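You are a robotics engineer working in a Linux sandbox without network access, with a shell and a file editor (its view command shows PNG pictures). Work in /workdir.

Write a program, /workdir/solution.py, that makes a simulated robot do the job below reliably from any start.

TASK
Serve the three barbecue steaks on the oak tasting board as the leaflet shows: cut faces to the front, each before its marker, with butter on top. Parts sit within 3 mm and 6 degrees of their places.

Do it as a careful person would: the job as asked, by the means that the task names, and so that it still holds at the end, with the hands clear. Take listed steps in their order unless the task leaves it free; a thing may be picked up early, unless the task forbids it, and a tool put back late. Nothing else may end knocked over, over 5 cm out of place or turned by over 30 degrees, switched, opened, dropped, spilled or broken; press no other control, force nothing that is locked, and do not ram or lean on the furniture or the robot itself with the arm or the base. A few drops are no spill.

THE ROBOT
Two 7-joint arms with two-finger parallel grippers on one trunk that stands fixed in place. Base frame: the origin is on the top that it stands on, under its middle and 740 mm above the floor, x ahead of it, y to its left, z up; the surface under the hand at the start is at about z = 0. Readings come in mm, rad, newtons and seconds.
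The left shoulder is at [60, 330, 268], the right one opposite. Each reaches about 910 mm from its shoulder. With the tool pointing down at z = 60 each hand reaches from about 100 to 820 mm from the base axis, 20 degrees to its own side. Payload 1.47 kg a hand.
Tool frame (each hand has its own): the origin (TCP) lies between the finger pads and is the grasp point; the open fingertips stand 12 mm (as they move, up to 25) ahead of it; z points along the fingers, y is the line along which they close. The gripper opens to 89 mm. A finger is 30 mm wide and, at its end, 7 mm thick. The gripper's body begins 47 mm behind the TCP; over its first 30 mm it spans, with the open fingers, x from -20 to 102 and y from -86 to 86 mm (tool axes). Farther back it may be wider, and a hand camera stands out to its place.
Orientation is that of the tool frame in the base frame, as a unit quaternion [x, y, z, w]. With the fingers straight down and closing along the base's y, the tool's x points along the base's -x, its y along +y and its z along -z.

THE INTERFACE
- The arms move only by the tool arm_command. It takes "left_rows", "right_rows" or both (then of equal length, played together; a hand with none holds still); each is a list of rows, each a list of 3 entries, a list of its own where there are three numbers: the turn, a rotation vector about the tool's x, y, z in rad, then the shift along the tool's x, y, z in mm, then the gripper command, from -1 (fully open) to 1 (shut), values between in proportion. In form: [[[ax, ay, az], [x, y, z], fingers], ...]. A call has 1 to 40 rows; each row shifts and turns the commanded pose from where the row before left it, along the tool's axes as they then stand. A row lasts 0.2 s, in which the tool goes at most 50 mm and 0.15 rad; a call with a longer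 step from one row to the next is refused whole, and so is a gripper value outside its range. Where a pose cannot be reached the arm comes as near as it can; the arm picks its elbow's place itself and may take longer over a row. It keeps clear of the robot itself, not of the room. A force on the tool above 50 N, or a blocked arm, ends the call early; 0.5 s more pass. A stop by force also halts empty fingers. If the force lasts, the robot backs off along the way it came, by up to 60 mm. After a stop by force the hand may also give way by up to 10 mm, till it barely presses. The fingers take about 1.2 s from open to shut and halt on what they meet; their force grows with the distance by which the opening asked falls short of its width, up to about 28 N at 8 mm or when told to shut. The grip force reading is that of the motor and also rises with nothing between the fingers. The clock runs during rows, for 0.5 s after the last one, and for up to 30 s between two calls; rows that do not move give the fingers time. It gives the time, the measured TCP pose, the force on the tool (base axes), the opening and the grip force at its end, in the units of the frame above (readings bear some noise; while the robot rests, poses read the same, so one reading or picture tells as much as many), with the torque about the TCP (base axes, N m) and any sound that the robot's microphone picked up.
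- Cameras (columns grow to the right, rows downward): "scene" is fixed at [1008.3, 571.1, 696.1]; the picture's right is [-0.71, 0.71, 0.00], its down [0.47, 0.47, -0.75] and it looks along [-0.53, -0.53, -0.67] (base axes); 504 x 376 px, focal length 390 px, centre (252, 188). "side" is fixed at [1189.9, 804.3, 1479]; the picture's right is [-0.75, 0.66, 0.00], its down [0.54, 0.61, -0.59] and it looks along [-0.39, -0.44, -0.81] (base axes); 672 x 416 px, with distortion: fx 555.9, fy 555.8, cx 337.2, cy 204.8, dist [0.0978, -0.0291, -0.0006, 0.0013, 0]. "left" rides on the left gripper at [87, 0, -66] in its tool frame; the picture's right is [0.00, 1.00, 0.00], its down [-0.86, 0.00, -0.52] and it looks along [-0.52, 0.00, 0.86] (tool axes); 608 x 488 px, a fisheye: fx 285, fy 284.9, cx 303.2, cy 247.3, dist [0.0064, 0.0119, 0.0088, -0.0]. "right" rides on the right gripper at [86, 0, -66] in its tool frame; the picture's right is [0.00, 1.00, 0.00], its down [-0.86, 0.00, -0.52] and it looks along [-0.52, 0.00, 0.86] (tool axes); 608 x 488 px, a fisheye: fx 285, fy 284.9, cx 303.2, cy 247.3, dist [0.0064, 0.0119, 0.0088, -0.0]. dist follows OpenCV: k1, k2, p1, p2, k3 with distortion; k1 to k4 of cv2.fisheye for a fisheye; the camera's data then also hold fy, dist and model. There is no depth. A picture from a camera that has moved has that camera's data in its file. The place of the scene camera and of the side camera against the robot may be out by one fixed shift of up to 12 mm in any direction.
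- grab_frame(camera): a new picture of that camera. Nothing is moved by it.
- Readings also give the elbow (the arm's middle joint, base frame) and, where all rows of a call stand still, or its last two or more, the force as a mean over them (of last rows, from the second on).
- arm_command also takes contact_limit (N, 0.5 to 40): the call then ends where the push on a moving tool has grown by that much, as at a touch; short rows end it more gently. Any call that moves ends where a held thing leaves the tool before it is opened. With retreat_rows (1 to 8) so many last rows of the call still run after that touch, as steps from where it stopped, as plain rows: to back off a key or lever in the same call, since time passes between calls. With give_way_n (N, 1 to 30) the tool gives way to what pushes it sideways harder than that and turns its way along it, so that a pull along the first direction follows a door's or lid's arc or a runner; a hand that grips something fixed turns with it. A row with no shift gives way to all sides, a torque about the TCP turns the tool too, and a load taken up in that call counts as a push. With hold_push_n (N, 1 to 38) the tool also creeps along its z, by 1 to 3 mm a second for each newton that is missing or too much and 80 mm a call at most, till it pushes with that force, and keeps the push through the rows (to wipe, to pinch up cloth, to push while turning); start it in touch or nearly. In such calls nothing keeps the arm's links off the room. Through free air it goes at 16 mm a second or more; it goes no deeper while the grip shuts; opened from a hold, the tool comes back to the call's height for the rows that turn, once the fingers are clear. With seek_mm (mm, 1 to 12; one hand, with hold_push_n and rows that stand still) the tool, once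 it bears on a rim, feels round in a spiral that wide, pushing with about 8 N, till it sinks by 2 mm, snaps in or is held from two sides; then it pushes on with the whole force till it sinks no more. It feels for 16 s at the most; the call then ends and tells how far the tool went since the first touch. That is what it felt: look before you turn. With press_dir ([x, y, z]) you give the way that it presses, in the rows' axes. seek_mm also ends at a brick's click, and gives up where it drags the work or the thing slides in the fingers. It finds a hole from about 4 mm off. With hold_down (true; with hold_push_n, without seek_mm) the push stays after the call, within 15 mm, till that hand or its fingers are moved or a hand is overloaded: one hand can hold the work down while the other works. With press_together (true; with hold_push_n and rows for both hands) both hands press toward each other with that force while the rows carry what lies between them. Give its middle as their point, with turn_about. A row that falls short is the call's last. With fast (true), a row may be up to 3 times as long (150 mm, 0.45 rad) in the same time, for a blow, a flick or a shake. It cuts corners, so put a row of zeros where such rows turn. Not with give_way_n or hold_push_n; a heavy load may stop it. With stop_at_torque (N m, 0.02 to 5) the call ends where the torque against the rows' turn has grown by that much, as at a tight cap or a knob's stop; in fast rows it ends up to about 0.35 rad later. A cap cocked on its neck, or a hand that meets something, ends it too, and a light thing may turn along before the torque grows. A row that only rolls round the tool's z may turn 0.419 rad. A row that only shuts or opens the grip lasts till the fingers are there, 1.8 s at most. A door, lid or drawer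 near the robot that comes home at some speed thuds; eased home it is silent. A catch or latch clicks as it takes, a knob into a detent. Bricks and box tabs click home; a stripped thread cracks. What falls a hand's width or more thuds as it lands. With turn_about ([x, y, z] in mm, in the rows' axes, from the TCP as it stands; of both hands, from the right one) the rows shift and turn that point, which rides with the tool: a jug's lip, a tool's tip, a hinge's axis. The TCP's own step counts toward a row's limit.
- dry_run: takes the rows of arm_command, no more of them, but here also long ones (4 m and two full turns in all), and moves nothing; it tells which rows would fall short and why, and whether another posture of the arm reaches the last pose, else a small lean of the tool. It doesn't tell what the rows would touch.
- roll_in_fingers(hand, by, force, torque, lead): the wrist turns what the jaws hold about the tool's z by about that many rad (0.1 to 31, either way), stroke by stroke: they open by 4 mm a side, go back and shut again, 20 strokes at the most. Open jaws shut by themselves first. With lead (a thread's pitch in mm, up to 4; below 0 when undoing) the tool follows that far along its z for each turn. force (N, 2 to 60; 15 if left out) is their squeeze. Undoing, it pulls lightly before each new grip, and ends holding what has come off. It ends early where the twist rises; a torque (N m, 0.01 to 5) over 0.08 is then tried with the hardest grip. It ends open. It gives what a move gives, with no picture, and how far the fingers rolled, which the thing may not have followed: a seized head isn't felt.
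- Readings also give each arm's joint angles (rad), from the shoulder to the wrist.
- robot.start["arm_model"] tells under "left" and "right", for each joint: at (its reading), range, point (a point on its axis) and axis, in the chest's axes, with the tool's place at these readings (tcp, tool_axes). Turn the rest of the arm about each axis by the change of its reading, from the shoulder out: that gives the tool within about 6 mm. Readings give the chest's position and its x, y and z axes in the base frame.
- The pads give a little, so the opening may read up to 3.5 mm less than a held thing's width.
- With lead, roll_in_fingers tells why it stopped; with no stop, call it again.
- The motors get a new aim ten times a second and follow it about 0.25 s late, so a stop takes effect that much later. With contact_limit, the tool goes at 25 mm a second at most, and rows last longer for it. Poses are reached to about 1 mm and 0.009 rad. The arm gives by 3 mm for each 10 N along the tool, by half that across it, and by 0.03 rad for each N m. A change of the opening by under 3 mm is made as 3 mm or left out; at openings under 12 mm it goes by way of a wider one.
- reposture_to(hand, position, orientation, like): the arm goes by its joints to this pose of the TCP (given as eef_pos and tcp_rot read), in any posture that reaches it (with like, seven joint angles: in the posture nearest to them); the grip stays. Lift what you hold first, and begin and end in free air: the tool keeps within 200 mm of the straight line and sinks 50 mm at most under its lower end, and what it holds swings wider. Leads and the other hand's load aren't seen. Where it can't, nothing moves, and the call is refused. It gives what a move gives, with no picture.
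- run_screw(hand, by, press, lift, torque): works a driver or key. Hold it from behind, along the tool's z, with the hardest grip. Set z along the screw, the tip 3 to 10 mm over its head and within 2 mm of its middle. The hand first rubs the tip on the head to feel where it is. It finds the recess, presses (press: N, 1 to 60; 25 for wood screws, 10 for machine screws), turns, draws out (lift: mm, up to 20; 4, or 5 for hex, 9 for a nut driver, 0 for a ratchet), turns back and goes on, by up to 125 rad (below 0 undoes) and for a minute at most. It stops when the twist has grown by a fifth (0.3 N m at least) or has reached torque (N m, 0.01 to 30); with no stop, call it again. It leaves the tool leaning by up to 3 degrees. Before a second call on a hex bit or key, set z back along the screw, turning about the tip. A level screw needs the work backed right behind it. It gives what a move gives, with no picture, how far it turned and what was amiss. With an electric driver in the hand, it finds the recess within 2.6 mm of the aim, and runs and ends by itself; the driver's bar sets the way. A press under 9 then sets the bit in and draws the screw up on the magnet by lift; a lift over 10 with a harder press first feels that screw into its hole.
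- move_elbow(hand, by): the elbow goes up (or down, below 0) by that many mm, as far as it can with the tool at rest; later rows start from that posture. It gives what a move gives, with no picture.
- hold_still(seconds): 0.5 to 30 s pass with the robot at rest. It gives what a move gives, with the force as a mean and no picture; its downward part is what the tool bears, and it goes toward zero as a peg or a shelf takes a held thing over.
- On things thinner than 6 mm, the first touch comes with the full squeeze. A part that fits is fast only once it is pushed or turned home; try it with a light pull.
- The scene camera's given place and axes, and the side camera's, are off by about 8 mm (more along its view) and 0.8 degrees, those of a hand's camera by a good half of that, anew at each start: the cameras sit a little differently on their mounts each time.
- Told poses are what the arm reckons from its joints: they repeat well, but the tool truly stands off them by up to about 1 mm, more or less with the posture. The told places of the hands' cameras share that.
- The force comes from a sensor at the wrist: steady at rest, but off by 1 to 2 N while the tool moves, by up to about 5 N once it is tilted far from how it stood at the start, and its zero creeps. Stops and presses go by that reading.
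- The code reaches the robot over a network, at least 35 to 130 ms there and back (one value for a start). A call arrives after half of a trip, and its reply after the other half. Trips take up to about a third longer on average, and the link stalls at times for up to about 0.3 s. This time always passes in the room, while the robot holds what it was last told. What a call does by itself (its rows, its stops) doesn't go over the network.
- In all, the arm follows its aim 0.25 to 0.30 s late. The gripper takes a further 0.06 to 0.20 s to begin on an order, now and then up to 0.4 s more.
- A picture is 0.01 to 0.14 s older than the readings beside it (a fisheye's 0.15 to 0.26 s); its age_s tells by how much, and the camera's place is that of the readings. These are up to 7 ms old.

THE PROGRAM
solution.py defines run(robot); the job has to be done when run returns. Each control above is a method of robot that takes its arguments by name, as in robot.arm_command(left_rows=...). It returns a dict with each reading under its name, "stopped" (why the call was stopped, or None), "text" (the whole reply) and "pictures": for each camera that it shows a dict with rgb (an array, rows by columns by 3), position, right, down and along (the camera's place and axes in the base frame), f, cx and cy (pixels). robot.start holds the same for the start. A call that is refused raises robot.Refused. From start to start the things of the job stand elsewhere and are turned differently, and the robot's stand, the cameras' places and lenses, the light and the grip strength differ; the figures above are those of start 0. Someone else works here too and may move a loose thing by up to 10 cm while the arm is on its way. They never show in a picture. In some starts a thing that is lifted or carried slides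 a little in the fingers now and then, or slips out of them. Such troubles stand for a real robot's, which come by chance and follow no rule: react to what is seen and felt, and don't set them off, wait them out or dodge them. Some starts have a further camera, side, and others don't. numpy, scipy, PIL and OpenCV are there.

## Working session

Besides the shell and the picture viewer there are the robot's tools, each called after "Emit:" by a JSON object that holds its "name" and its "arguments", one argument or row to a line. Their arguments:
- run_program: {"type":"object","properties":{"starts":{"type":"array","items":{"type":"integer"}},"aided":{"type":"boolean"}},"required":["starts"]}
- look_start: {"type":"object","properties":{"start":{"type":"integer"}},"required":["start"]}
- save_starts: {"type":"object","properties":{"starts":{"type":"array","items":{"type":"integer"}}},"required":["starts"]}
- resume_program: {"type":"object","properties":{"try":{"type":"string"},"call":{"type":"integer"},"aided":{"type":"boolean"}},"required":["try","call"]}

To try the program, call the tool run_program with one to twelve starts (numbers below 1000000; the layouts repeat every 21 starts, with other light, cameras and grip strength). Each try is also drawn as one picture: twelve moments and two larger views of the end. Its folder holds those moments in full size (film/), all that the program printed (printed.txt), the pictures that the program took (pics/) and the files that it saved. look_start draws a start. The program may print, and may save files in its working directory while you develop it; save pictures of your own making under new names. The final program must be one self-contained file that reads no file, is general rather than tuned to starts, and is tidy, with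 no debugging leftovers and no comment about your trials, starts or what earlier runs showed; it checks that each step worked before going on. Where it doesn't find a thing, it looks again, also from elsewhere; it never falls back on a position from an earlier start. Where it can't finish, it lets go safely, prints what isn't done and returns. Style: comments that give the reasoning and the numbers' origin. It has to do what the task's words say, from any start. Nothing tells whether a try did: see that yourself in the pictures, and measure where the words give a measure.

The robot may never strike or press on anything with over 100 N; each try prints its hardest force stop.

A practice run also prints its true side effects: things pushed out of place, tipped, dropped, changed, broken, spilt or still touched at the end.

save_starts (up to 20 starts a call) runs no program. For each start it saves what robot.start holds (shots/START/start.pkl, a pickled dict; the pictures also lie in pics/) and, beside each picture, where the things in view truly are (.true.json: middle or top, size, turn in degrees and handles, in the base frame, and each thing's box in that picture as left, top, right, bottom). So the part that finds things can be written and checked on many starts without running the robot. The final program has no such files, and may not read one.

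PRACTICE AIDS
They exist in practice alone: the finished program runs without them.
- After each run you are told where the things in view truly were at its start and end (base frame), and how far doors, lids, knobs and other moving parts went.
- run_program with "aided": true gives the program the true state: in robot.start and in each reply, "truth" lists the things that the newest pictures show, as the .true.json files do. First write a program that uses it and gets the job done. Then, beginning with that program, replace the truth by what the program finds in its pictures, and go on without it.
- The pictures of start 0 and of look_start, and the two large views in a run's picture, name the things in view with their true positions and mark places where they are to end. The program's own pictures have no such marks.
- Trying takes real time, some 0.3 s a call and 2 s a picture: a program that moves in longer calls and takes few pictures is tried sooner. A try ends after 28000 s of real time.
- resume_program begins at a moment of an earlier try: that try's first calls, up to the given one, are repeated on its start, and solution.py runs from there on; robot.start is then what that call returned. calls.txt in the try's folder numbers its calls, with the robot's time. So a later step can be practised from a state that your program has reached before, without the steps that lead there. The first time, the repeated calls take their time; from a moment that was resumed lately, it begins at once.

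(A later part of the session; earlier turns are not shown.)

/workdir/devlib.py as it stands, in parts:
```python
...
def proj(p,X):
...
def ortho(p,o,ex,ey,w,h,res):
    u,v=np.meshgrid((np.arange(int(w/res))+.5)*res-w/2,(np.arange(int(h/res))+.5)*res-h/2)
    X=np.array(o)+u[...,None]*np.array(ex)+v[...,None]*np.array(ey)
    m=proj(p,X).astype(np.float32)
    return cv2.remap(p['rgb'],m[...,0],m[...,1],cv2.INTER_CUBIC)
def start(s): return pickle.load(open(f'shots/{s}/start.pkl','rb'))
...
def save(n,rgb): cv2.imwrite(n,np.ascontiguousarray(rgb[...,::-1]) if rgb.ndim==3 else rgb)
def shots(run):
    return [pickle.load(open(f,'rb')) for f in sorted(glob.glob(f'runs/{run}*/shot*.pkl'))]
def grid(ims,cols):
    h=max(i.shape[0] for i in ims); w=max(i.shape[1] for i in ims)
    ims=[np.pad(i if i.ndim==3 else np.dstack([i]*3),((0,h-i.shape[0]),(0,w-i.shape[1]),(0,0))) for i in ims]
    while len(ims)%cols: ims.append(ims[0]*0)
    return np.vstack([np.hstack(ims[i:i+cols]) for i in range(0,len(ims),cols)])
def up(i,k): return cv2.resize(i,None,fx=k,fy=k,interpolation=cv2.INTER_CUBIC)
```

View /workdir/v/a.png

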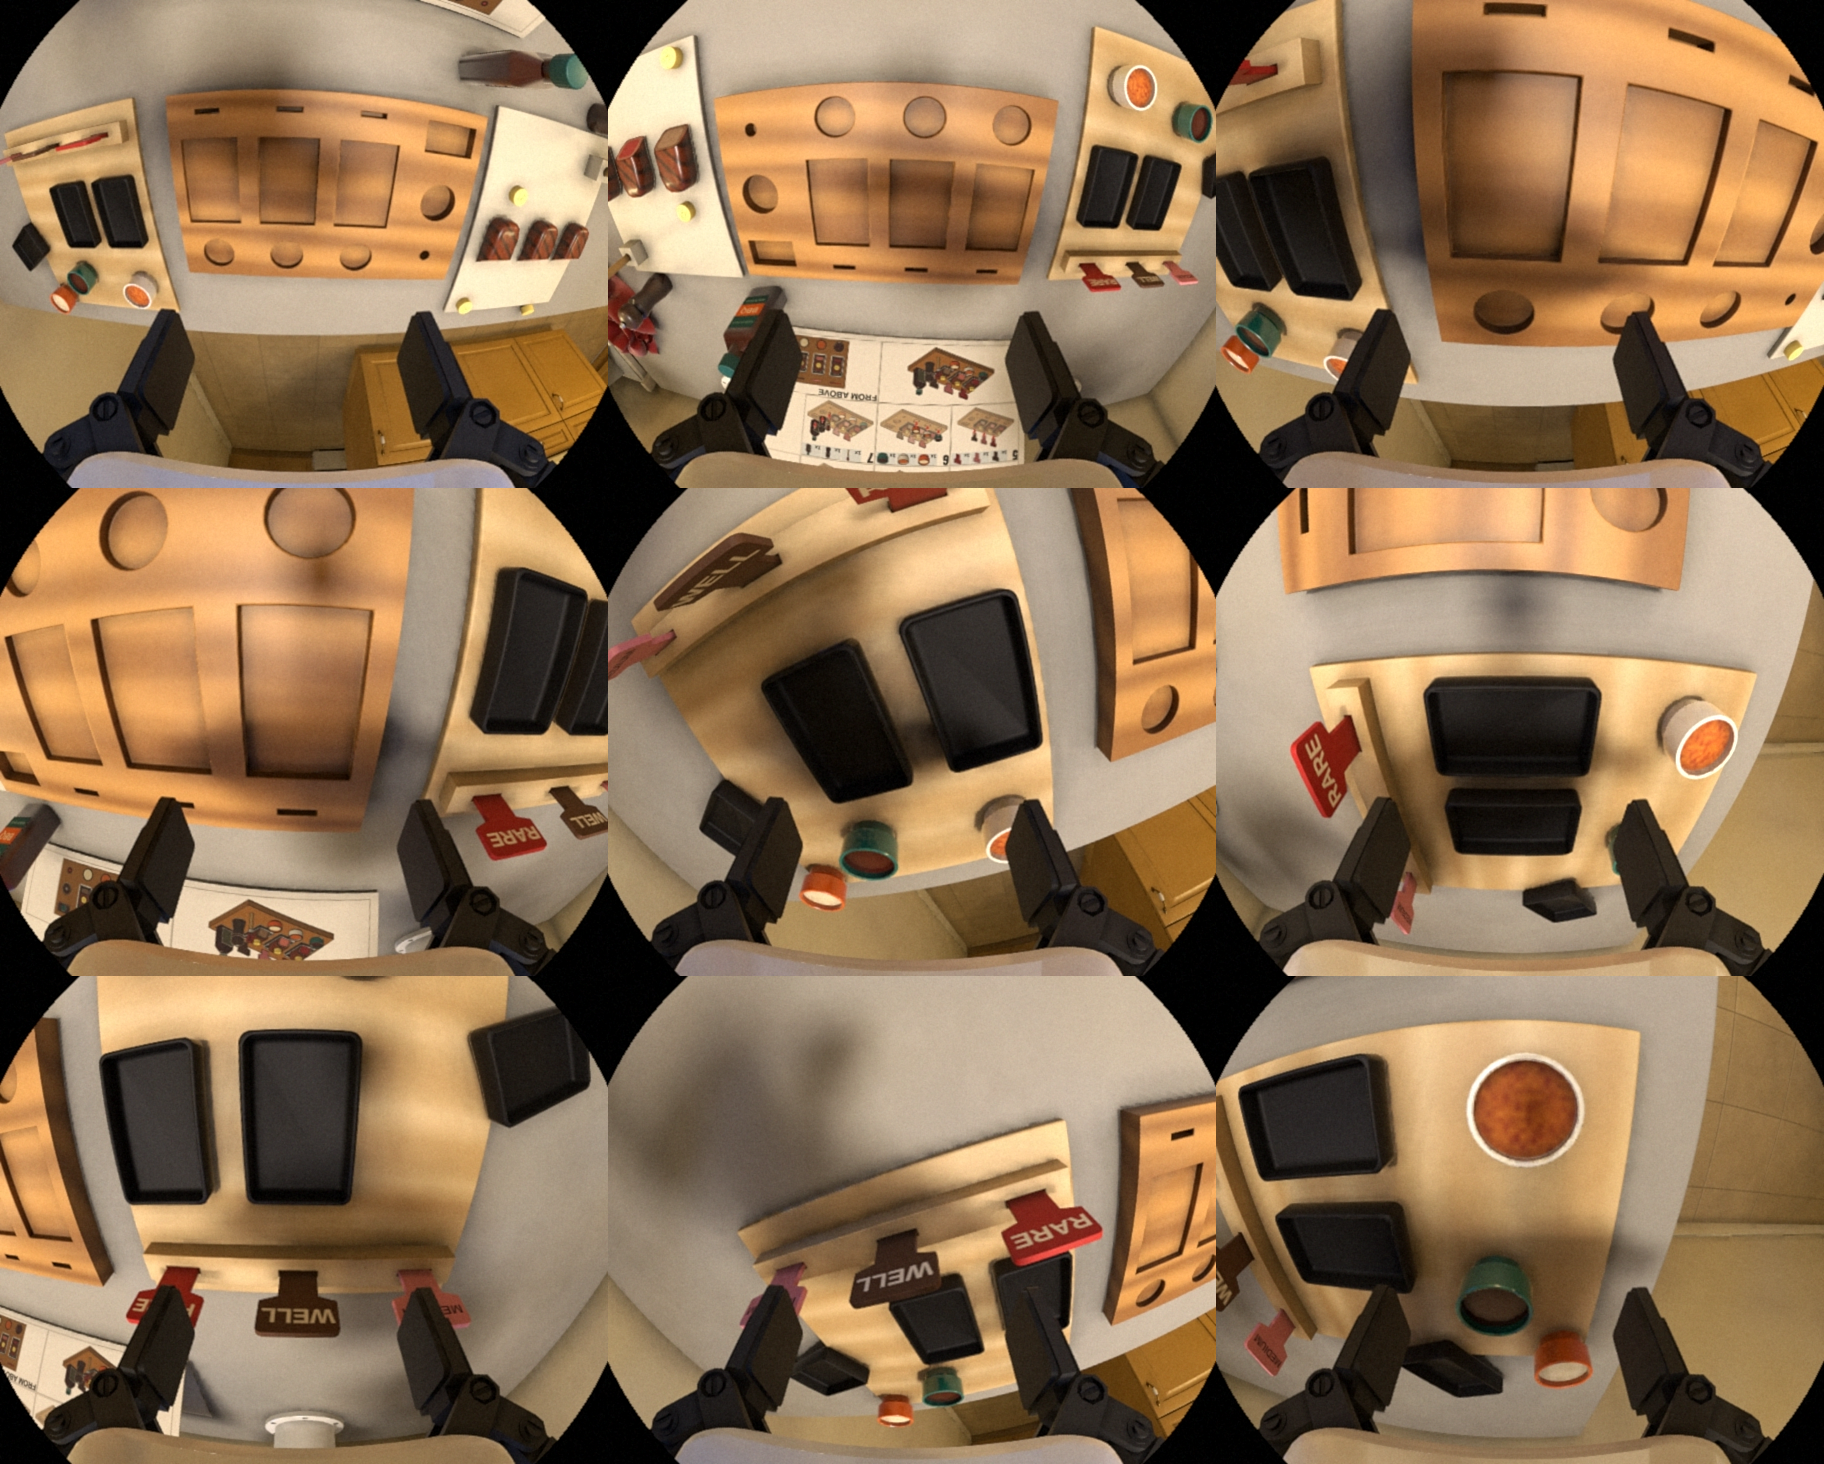

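View /workdir/v/b.png

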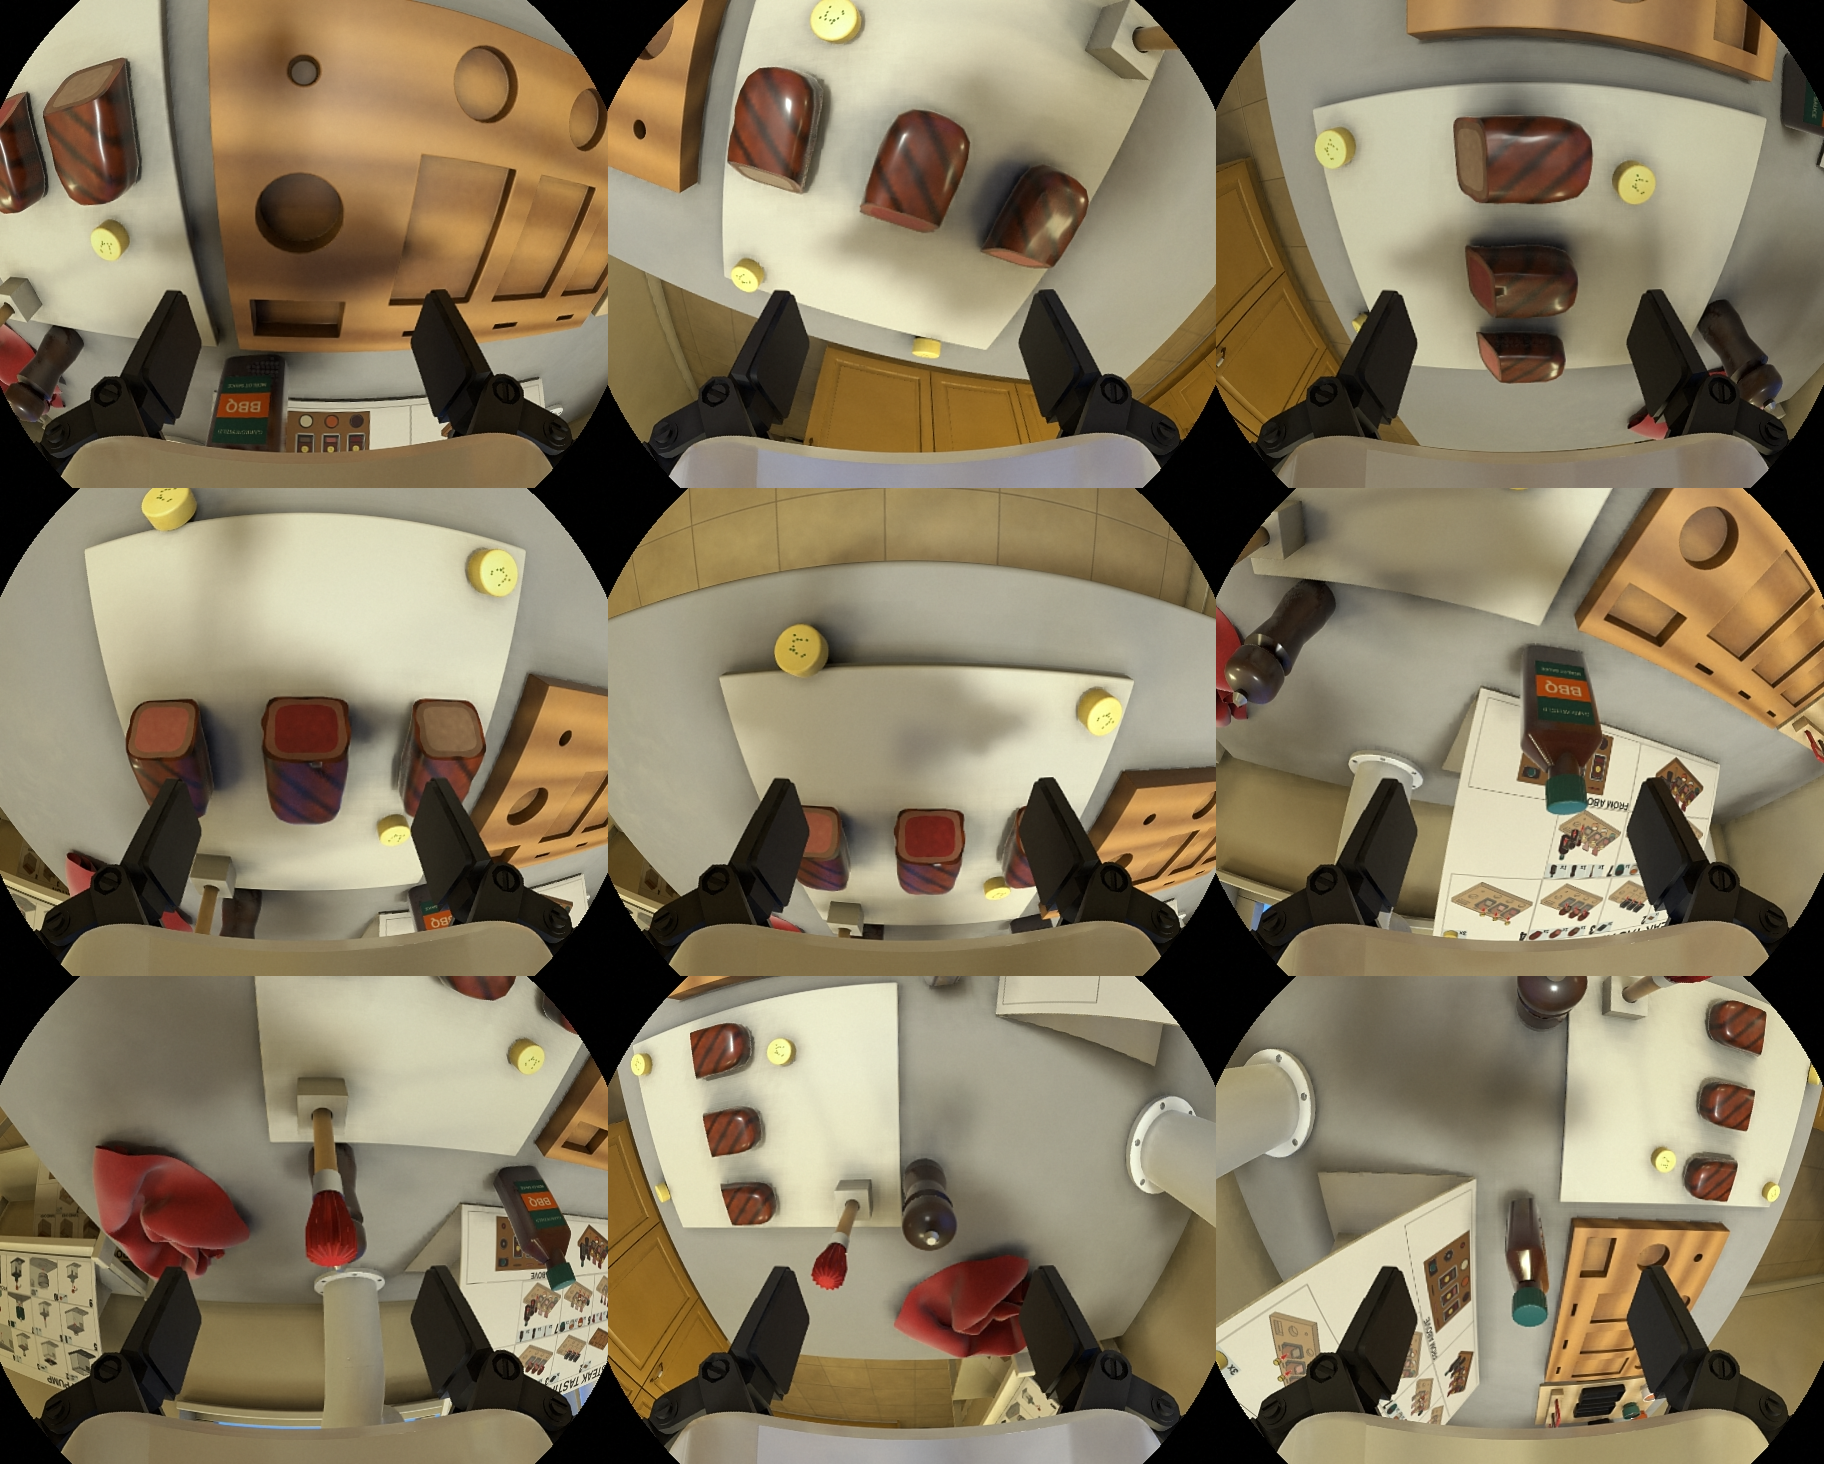

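```bash
cd /workdir; cat > kin.py <<'EOF'
from devlib import *
def fk_model(m,q):
    R=np.eye(3);t=np.zeros(3)
    for a,p,x,qq in zip(m['at'],m['point'],m['axis'],q):
        x=np.array(x)/np.linalg.norm(x); Q=Rot.from_rotvec(x*(qq-a)).as_matrix(); p=np.array(p)
        t=t+R@(p-Q@p); R=R@Q
    return R@m['tcp']+t+[0,0,268],R@np.array(m['tool_axes']).T
EOF
python3 -c "
from kin import *
np.set_printoptions(precision=2,suppress=True,linewidth=200)
S=shots('005'); s0=start(0)
for i,p in enumerate(S[:38]):
    h=p['cam']; s=p['state']; R=Rot.from_quat(s[h+'_tcp_rot']).as_matrix()
    t,Rf=fk_model(s0['arm_model'][h],s[h+'_joint angles'])
    C=np.array([p['right'],p['down'],p['along']]).T
    if i in(0,17): Rtc=R.T@C
    Rc=C@Rtc.T
    print(h[0],np.array(s[h+'_eef_pos']),'cam in tool',Rc.T@(p['position']-s[h+'_eef_pos']),'cam-fk',Rc.T@(p['position']-t),'tcp-fk',s[h+'_eef_pos']-t,'rot',np.degrees(Rot.from_matrix(R.T@Rc).as_rotvec()),np.degrees(Rot.from_matrix(Rf.T@Rc).as_rotvec()))
"
python3 -c "
from devlib import *
S=shots('005')
save('v/a.png',grid([up(S[i]['rgb'][60:400,130:480],2) for i in (32,33,34,36)],2))
"
```

```text
r [480.5 -20.3 233.9] cam in tool [ 87.6    0.42 -65.6 ] cam-fk [ 87.45  -0.14 -65.85] tcp-fk [ 0.15 -0.56  0.26] rot [ 0.  0. -0.] [ 0.07 -0.01 -0.02]
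r [495.3 -12.8 214.7] cam in tool [ 86.59  -0.68 -65.67] cam-fk [ 86.63  -0.62 -66.35] tcp-fk [0.06 0.04 0.68] rot [-0.03  0.18 -0.04] [-0.15  0.16  0.07]
r [502.4 -19.9 214.1] cam in tool [ 85.77  -0.29 -65.27] cam-fk [ 85.73  -0.16 -64.89] tcp-fk [-0.04 -0.14 -0.37] rot [0.11 0.27 0.01] [0.   0.16 0.05]
r [495.4 -27.3 214.3] cam in tool [ 86.31   0.73 -65.63] cam-fk [ 85.89   1.11 -65.49] tcp-fk [-0.39  0.43 -0.14] rot [0.14 0.09 0.07] [ 0.1   0.06 -0.01]
r [ 530.1 -109.4   84.7] cam in tool [ 87.5    0.02 -65.89] cam-fk [ 87.76  -0.35 -65.38] tcp-fk [-0.25 -0.37 -0.51] rot [-0.02  0.01  0.13] [0.07 0.07 0.03]
r [530.3 -30.6  83.8] cam in tool [ 87.2    0.09 -66.07] cam-fk [ 87.29  -0.1  -66.03] tcp-fk [-0.09 -0.19 -0.05] rot [ 0.07 -0.03  0.05] [-0.01  0.04  0.05]
r [ 449.6 -109.9   84. ] cam in tool [ 85.74  -0.37 -65.69] cam-fk [ 85.85  -0.01 -65.98] tcp-fk [ 0.12 -0.36  0.29] rot [-0.01  0.21  0.03] [0.05 0.18 0.15]
r [450.  -30.4  83.9] cam in tool [ 85.84  -0.06 -65.49] cam-fk [ 85.7   -1.04 -65.77] tcp-fk [-0.13  0.99  0.28] rot [-0.01  0.21  0.02] [ 0.1   0.2  -0.03]
r [ 489.4 -109.4   83.7] cam in tool [ 86.79  -0.67 -65.61] cam-fk [ 86.94  -1.26 -65.65] tcp-fk [-0.59  0.15  0.04] rot [-0.    0.08 -0.01] [-0.08  0.09 -0.02]
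r [ 531.6 -288.4   94.5] cam in tool [ 87.48  -0.05 -65.69] cam-fk [ 87.81   0.29 -65.88] tcp-fk [-0.19  0.43  0.19] rot [-0.1   0.02 -0.02] [-0.   -0.01 -0.1 ]
r [ 512.3 -248.8   94.5] cam in tool [ 86.55  -0.84 -65.76] cam-fk [ 87.21  -0.88 -65.86] tcp-fk [-0.03  0.66  0.1 ] rot [-0.04  0.04  0.09] [-0.1   0.16  0.05]
r [ 451.3 -319.6  103.7] cam in tool [ 85.79  -0.12 -65.61] cam-fk [ 86.41   0.36 -66.26] tcp-fk [ 0.61 -0.48  0.66] rot [0.05 0.22 0.  ] [0.01 0.32 0.08]
r [ 408.7 -312.7  104.4] cam in tool [ 87.23  -0.45 -66.02] cam-fk [ 87.46  -0.39 -65.95] tcp-fk [-0.2   0.13 -0.07] rot [0.07 0.01 0.09] [-0.01  0.01 -0.06]
r [ 633.4 -334.8   84.5] cam in tool [ 87.14  -0.34 -65.84] cam-fk [ 86.61  -0.61 -66.67] tcp-fk [ 0.4  -0.44  0.84] rot [-0.05  0.06  0.08] [-0.06 -0.05  0.1 ]
r [ 620.2 -311.5   84. ] cam in tool [ 86.54  -0.78 -65.73] cam-fk [ 85.89  -0.64 -66.14] tcp-fk [ 0.14 -0.64  0.41] rot [-0.18  0.12 -0.04] [-0.12  0.05  0.04]
r [ 605.6 -450.6   84.5] cam in tool [ 87.04  -0.55 -65.73] cam-fk [ 87.26  -0.79 -65.45] tcp-fk [-0.32  0.06 -0.28] rot [0.01 0.09 0.  ] [-0.04  0.11  0.01]
r [ 536.1 -335.7  213.3] cam in tool [ 87.24  -0.1  -65.77] cam-fk [ 87.54   0.13 -65.48] tcp-fk [-0.2   0.32 -0.29] rot [-0.05 -0.03 -0.07] [ 0.01  0.04 -0.07]
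l [479.8  20.5 234.2] cam in tool [ 87.92   0.67 -66.14] cam-fk [ 88.82  -0.05 -65.97] tcp-fk [-0.89 -0.72 -0.17] rot [-0.  0.  0.] [-0.05  0.06  0.12]
l [494.6   5.7 234.8] cam in tool [ 86.71   0.43 -65.89] cam-fk [ 86.93   0.78 -66.33] tcp-fk [-0.35 -0.22  0.44] rot [0.19 0.1  0.04] [0.07 0.17 0.05]
l [509.8  19.7 234. ] cam in tool [ 87.03  -0.73 -65.99] cam-fk [ 86.7   -0.65 -65.95] tcp-fk [-0.33 -0.07 -0.04] rot [0.02 0.17 0.02] [-0.04  0.16 -0.01]
l [494.7  34.8 234.6] cam in tool [ 87.98  -0.6  -65.99] cam-fk [ 87.91  -0.72 -65.86] tcp-fk [-0.12 -0.07 -0.13] rot [-0.1   0.16  0.06] [-0.06  0.2   0.09]
l [479.7 130.6  83.7] cam in tool [ 86.61  -0.52 -65.89] cam-fk [ 86.69  -0.42 -65.89] tcp-fk [ 0.08 -0.1   0.  ] rot [-0.01  0.24  0.04] [0.04 0.25 0.15]
l [520.3 140.2  83.9] cam in tool [ 86.6    0.68 -66.03] cam-fk [ 87.27   0.62 -66.42] tcp-fk [ 0.05 -0.67  0.39] rot [ 0.11  0.1  -0.01] [0.16 0.15 0.04]
l [581.8 331.5 104.7] cam in tool [ 87.59   0.47 -66.17] cam-fk [ 87.4    0.51 -66.45] tcp-fk [0.17 0.1  0.28] rot [-0.04  0.04 -0.04] [ 0.08 -0.   -0.01]
l [549.7 285.1 103.8] cam in tool [ 86.76   0.33 -65.84] cam-fk [ 86.45   0.29 -65.98] tcp-fk [0.03 0.3  0.14] rot [ 0.03  0.07 -0.01] [0.15 0.09 0.01]
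l [568.5 320.3  84.3] cam in tool [ 86.69  -0.63 -65.55] cam-fk [ 86.55  -0.75 -65.24] tcp-fk [-0.14  0.12 -0.31] rot [0.07 0.17 0.04] [0.06 0.16 0.02]
l [641.9 330.4  74.3] cam in tool [ 86.87  -0.78 -65.65] cam-fk [ 87.56  -0.73 -66.13] tcp-fk [ 0.69 -0.05  0.49] rot [0.03 0.24 0.03] [-0.    0.31  0.02]
l [400.9 222.6 167.1] cam in tool [ 87.05  -0.85 -65.56] cam-fk [ 86.76  -0.43 -65.7 ] tcp-fk [-0.06 -0.47  0.24] rot [-0.02  0.15  0.09] [0.08 0.25 0.18]
l [435.  410.9 166.1] cam in tool [ 86.58  -0.51 -65.73] cam-fk [ 86.72   0.08 -65.41] tcp-fk [-0.01 -0.59 -0.35] rot [0.02 0.19 0.06] [0.03 0.2  0.08]
l [369.7 356.9 203.8] cam in tool [ 86.56   0.4  -65.93] cam-fk [ 86.69   0.64 -65.88] tcp-fk [-0.24 -0.13 -0.04] rot [0.12 0.13 0.06] [ 0.13  0.16 -0.02]
l [340.1 253.4 204.2] cam in tool [ 87.87  -0.82 -66.25] cam-fk [ 87.82  -0.74 -66.09] tcp-fk [ 0.08 -0.06 -0.16] rot [-0.07  0.06 -0.04] [-0.04  0.07  0.02]
l [505.3 302.1 253.5] cam in tool [ 87.57   0.64 -65.94] cam-fk [ 87.12   0.63 -66.41] tcp-fk [0.42 0.14 0.48] rot [ 0.12 -0.02  0.05] [ 0.1  -0.03  0.05]
l [499.7 200.6 329.8] cam in tool [ 87.15  -0.85 -66.03] cam-fk [ 87.61  -0.83 -66.34] tcp-fk [ 0.02  0.45 -0.32] rot [-0.05  0.11  0.13] [-0.03  0.17  0.05]
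l [499.7 200.6 329.8] cam in tool [ 87.15  -0.84 -66.04] cam-fk [ 87.61  -0.83 -66.35] tcp-fk [ 0.02  0.45 -0.32] rot [0.02 0.17 0.08] [-0.02  0.17  0.05]
l [499.7 200.6 329.8] cam in tool [ 87.15  -0.84 -66.03] cam-fk [ 87.61  -0.83 -66.34] tcp-fk [ 0.02  0.45 -0.32] rot [0.02 0.18 0.08] [-0.03  0.17  0.05]
r [ 500.5 -129.7  259.2] cam in tool [ 86.52  -0.81 -65.8 ] cam-fk [ 86.87  -0.79 -66.24] tcp-fk [0.01 0.35 0.44] rot [-0.07  0.09  0.06] [-0.14  0.22  0.02]
l [499.7 200.5 329.8] cam in tool [ 87.18  -0.85 -66.14] cam-fk [ 87.45  -0.96 -65.94] tcp-fk [-0.11 -0.09 -0.32] rot [0.02 0.17 0.08] [0.03 0.17 0.07]
r [ 499.2 -130.1  260.9] cam in tool [ 87.17  -0.04 -65.92] cam-fk [ 87.05  -0.51 -65.95] tcp-fk [ 0.03 -0.48  0.02] rot [-0.03  0.02 -0.01] [-0.05  0.05  0.11]
```

View /workdir/v/a.png

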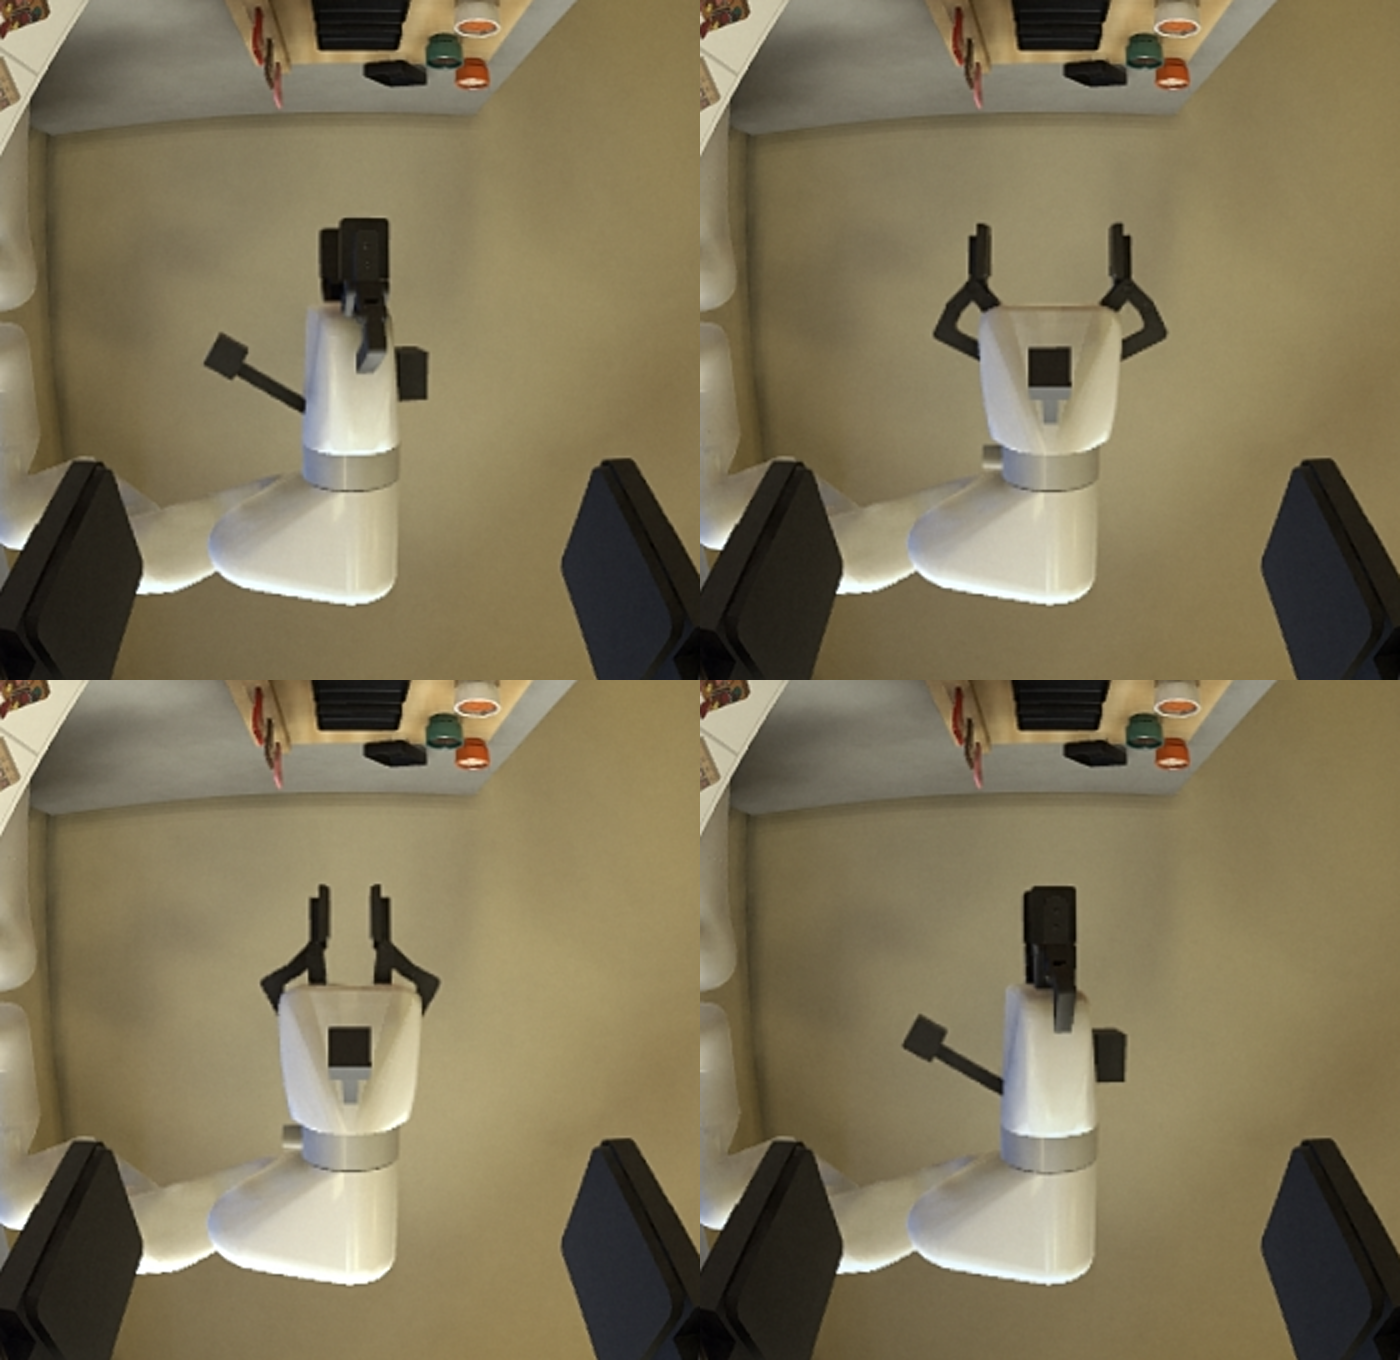

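```bash
cd /workdir; python3 -c "
from devlib import *
S=shots('005')
a=np.radians(88); ex=np.array([np.cos(a),np.sin(a),0]); ey=np.array([np.sin(a),-np.cos(a),0])
ims=[]
for i in (2,19):
    im=ortho(S[i],[495,10,22],ex,ey,350,230,.25).copy()
    for x in range(-170,171,10): cv2.line(im,(int((x+175)*4),0),(int((x+175)*4),20 if x%50==0 else 8),(0,0,255))
    for y in range(-110,111,10): cv2.line(im,(0,int((y+115)*4)),(20 if y%50==0 else 8,int((y+115)*4)),(0,0,255))
    ims.append(im)
save('v/a.png',grid(ims,1))
"
```

```text
(no output)
```

View /workdir/v/a.png

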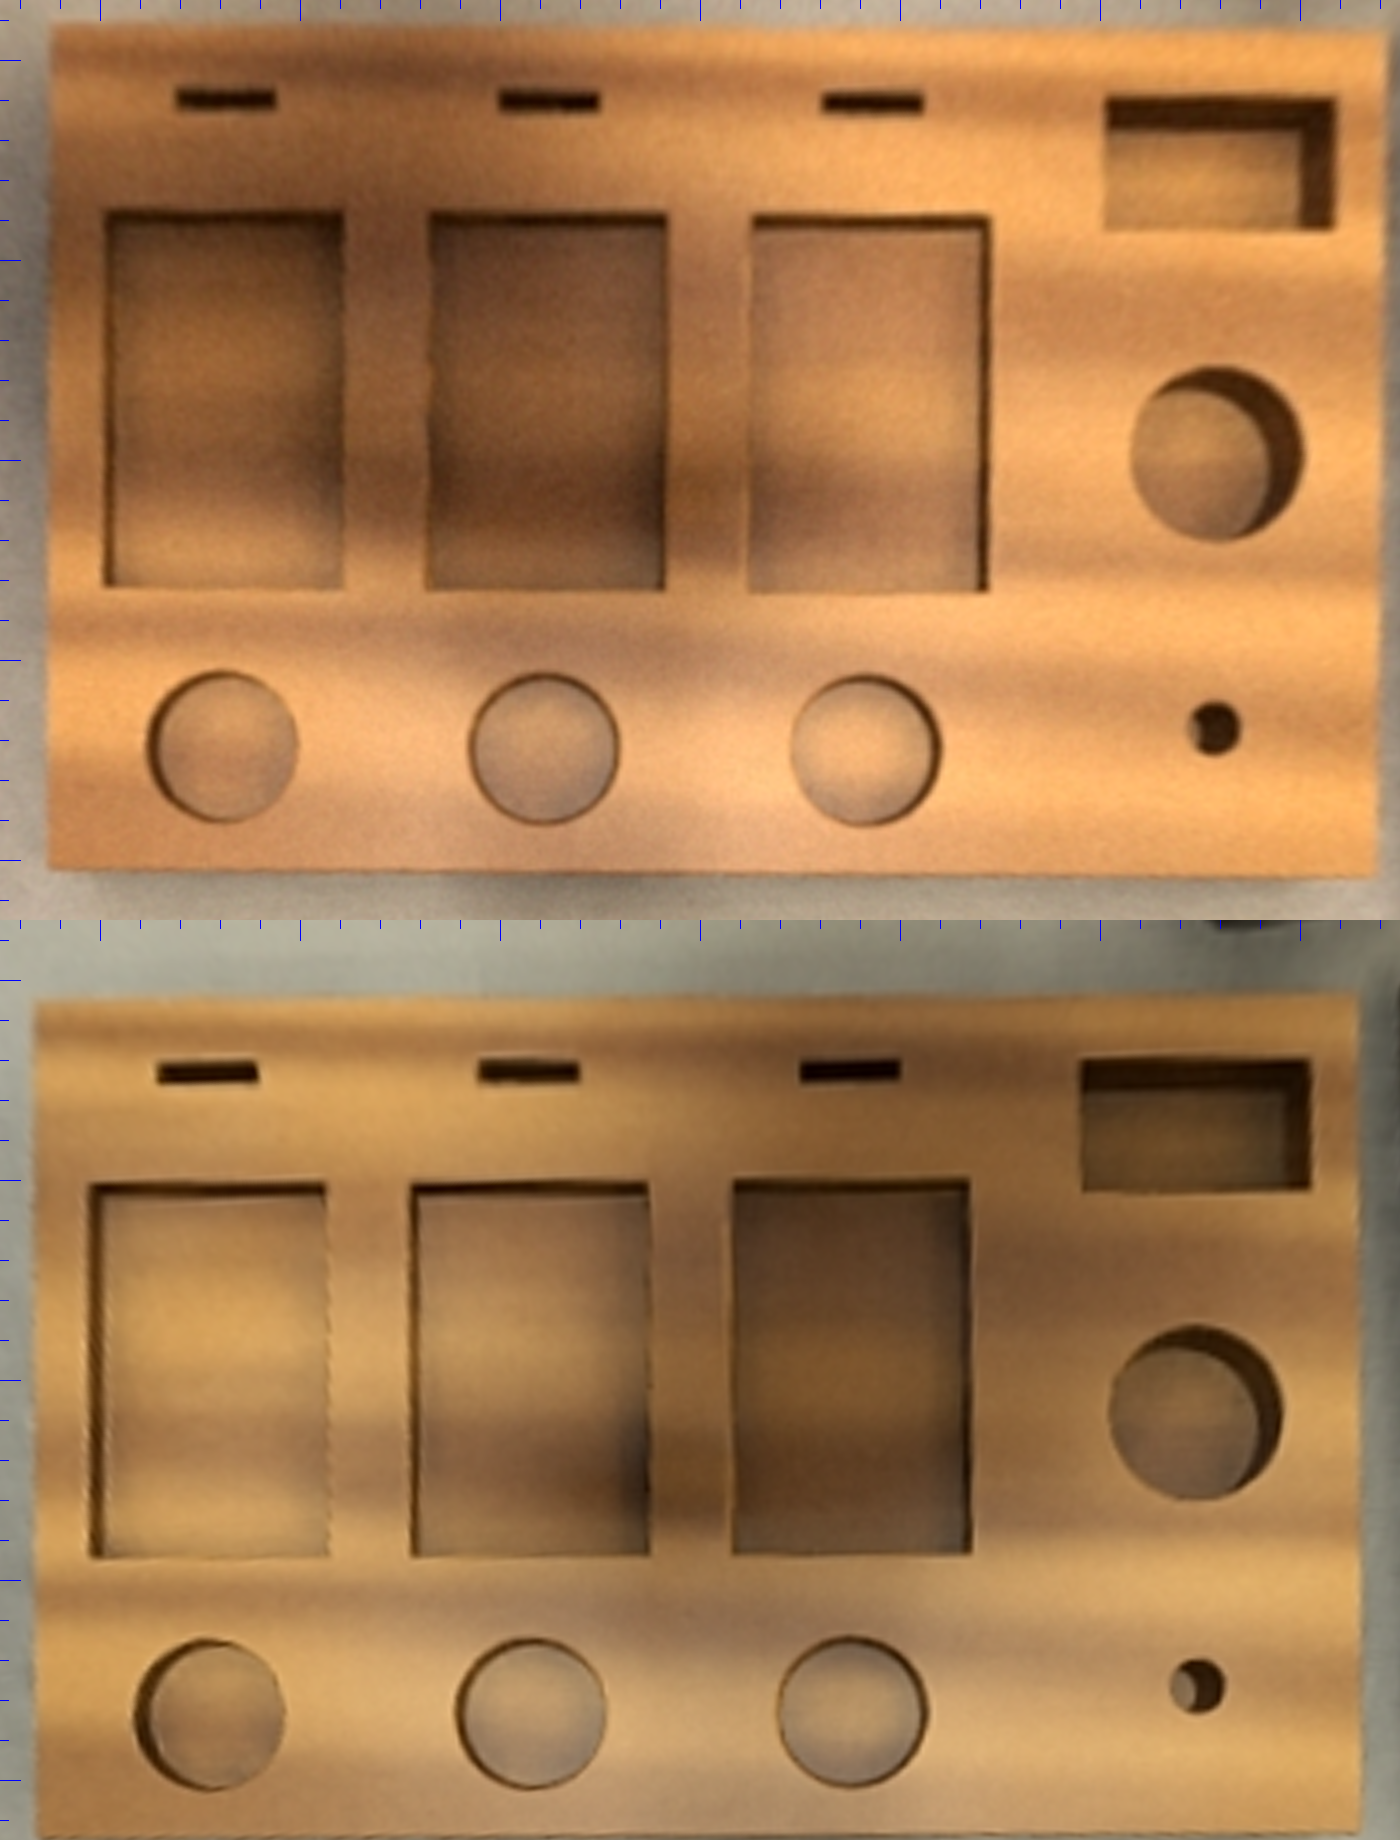

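```bash
cd /workdir; cat > cal1.py <<'EOF'
from devlib import *
from scipy.optimize import least_squares
from scipy.ndimage import gaussian_filter1d
np.set_printoptions(precision=2,suppress=True,linewidth=200)
def rect(cx,cy,w,h,step=3,m=1.2):
    P=[];N=[]
    for n,L,d in (((1,0),h,w),((-1,0),h,w),((0,1),w,h),((0,-1),w,h)):
        n=np.array(n,float);t=np.array([-n[1],n[0]]);k=max(1,int((L-2*m)/step))
        s=((np.arange(k)+.5)/k-.5)*(L-2*m)
        P+=list(np.array([cx,cy])+n*d/2+s[:,None]*t);N+=[n]*k
    return np.array(P),np.array(N)
def circ(cx,cy,d,k):
    a=np.arange(k)*2*np.pi/k;N=np.c_[np.cos(a),np.sin(a)];return np.array([cx,cy])+N*d/2,N
names='x0 pitch dy dw dl sy sw st cy cd bx by bw bl my md hy hd'.split()
g0=np.array([-122,80,12,59.2,93.2,86,25.2,5.2,-74,37.6,124,72,57.2,33.2,0,43.6,-68,13.4])
def board(g,frozen={}):
    x0,pi,dy,dw,dl,sy,sw,st,cy,cd,bx,by,bw,bl,my,md,hy,hd=g
    L=[rect(0,0,330,210,6)]
    def R(cx,cy,w,h,w0,h0):
        P,N=rect(0,0,w0,h0);return P*[w/w0,h/h0]+[cx,cy],N
    for i in range(3): L+=[R(x0+pi*i,dy,dw,dl,59,93),R(x0+pi*i,sy,sw,st,25,5),circ(x0+pi*i,cy,cd,36)]
    L+=[R(bx,by,bw,bl,57,33),circ(bx,my,md,40),circ(bx,hy,hd,14)]
    P=np.vstack([l[0] for l in L]);N=np.vstack([l[1] for l in L]);out=np.arange(len(P))<len(L[0][0])
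    return np.c_[P,np.full(len(P),22.)],np.c_[N,np.zeros(len(P))],out
def T(v):
    M=np.eye(4);M[:3,:3]=Rot.from_rotvec(v[3:]).as_matrix();M[:3,3]=v[:3];return M
def campose(p):
    M=np.eye(4);M[:3,:3]=Rot.from_matrix(np.array([p['right'],p['down'],p['along']]).T).as_matrix();M[:3,3]=p['position'];return M
def withpose(p,M):
    q=dict(p);q['position']=M[:3,3];q['right'],q['down'],q['along']=M[:3,:3].T;return q
def app(M,P): return P@M[:3,:3].T+M[:3,3]
def search(p,X,Nw,out,reach):
    uv=proj(p,X);tg=proj(p,X+np.cross([0,0,1],Nw)*.5)-uv;tg/=np.linalg.norm(tg,axis=1)[:,None]
    n=np.c_[tg[:,1],-tg[:,0]];n*=np.sign(((proj(p,X+Nw*.5)-uv)*n).sum(1))[:,None]
    t=np.arange(-reach-2,reach+2.01,.5)
    pr=0
    for o in(-1.5,0,1.5):
        m=(uv[:,None]+t[:,None]*n[:,None]+o*tg[:,None]).astype(np.float32)
        pr=pr+cv2.remap(p['f32'],m[...,0],m[...,1],cv2.INTER_CUBIC)/3
    d=gaussian_filter1d(pr,1.2,axis=1,order=1)*2
    side=((p['position']-X)*Nw).sum(1)>0
    sc=np.where(out[:,None],np.where(side[:,None],-d.mean(2),-(d[...,0]-d[...,2])*.7),d.mean(2))
    w=sc*np.exp(-.5*(t/reach)**2);w[:,:3]=-9;w[:,-3:]=-9
    i=w.argmax(1);r=np.arange(len(i));a,b,c=sc[r,i-1],sc[r,i],sc[r,i+1]
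    off=t[i]+.5*np.clip(.5*(a-c)/np.minimum(a-2*b+c,-1e-6),-1,1)
    ok=(b>3)&(np.hypot(uv[:,0]-303,uv[:,1]-247)<300)&(uv[:,1]>5)&(uv[:,1]<285)&(uv[:,0]>5)&(uv[:,0]<602)
    return uv+off[:,None]*n,n,ok*np.minimum(b/10,1)
if __name__=='__main__':
    S=shots('005');B=T([495,10,0,0,0,np.radians(88)]);ids=list(range(9))+list(range(17,23))
    V=[S[i] for i in ids]
    for p in V: p['f32']=p['rgb'].astype(np.float32)
    x=np.zeros((len(V),6));g=g0.copy();k=np.zeros(8)
    def cam(j,x,k):
        q=withpose(V[j],campose(V[j])@T(x));kk=k[:4] if V[j]['cam']=='right' else k[4:]
        q['f']=q['f']+kk[0];q['fy']=q['fy']+kk[0];q['cx']=q['cx']+kk[1];q['cy']=q['cy']+kk[2];q['dist']=q['dist']+[kk[3]*.01,0,0,0];return q
    for it,reach in enumerate((12,8,5,3,2,2,2,2)):
        P,N,out=board(g);M=[search(cam(j,x[j],k),app(B,P),N@B[:3,:3].T,out,reach) for j in range(len(V))]
        def res(j,xj,g,k): return ((proj(cam(j,xj,k),app(B,board(g)[0]))-M[j][0])*M[j][1]).sum(1)*M[j][2]
        if it<6:
            for j in range(len(V)): x[j]=least_squares(lambda v:res(j,v,g,k),x[j],loss='cauchy',f_scale=reach/6,x_scale=[1,1,1,.005,.005,.005]).x
        else:
            n=len(V)*6
            from scipy.sparse import lil_matrix
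            sp=lil_matrix((len(V)*len(P),n+len(g)+8));
            for j in range(len(V)): sp[j*len(P):(j+1)*len(P),j*6:j*6+6]=1
            sp[:,n:]=1
            f=lambda v:np.concatenate([res(j,v[j*6:j*6+6],v[n:-8],v[-8:]*(it==7)) for j in range(len(V))])
            v=least_squares(f,np.r_[x.ravel(),g,k],loss='cauchy',f_scale=.3,jac_sparsity=sp,x_scale='jac',max_nfev=30).x
            x=v[:n].reshape(-1,6);g=v[n:-8];k=v[-8:]
            print(dict(zip(names,g.round(2).tolist())),k)
            if it==6:
              pickle.dump((ids,x.copy()),open('v/cal1.pkl','wb'))
              for j in range(len(V)):
                r=res(j,x[j],g,k);w=M[j][2]>.5
                print(ids[j],x[j,:3],np.degrees(x[j,3:]),'mad',np.median(abs(r[w])).round(2),w.sum())
EOF
time python3 cal1.py
```

```text
{'x0': -121.91, 'pitch': 79.97, 'dy': 12.05, 'dw': 59.75, 'dl': 93.92, 'sy': 86.17, 'sw': 25.34, 'st': 5.46, 'cy': -73.8, 'cd': 37.94, 'bx': 124.15, 'by': 72.17, 'bw': 57.86, 'bl': 33.75, 'my': 0.15, 'md': 43.63, 'hy': -68.0, 'hd': 13.62} [0. 0. 0. 0. 0. 0. 0. 0.]
0 [ 2.84 -2.15  1.66] [ 0.18  0.32 -0.28] mad 0.13 702
1 [ 2.71 -1.34  1.27] [ 0.41  0.25 -0.35] mad 0.16 574
2 [ 3.53 -0.95  1.48] [ 0.28  0.12 -0.34] mad 0.16 726
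3 [ 4.04 -1.2   1.7 ] [ 0.32  0.11 -0.39] mad 0.13 545
4 [ 3.34 -1.25  2.05] [ 0.5   0.21 -0.34] mad 0.23 330
5 [ 3.33 -1.38  1.89] [ 0.52  0.18 -0.35] mad 0.27 425
6 [ 2.96 -0.83  2.51] [ 0.6   0.07 -0.41] mad 0.18 336
7 [ 2.64 -1.08  1.75] [ 0.38  0.17 -0.34] mad 0.15 434
8 [ 2.61 -1.56  1.53] [ 0.41  0.23 -0.35] mad 0.14 300
17 [-1.12  6.07  5.15] [-0.1   0.04  0.31] mad 0.14 708
18 [0.14 6.43 5.06] [-0.14 -0.05  0.2 ] mad 0.14 654
19 [0.91 7.16 5.41] [-0.1  -0.33  0.15] mad 0.14 728
20 [-1.35  7.76  5.28] [ 0.11 -0.07  0.21] mad 0.13 578
21 [-0.07  6.43  4.93] [-0.24 -0.27  0.15] mad 0.17 277
22 [-0.97  5.92  5.13] [-0.17 -0.08  0.3 ] mad 0.15 286
{'x0': -121.87, 'pitch': 79.98, 'dy': 12.05, 'dw': 59.77, 'dl': 93.95, 'sy': 86.17, 'sw': 25.36, 'st': 5.48, 'cy': -73.8, 'cd': 37.94, 'bx': 124.19, 'by': 72.16, 'bw': 57.86, 'bl': 33.75, 'my': 0.15, 'md': 43.6, 'hy': -67.98, 'hd': 13.6} [ 0.03  0.01  0.04  0.05  0.09 -0.01 -0.01 -0.11]
real	0m38.573s
user	0m44.241s
sys	0m0.332s
```

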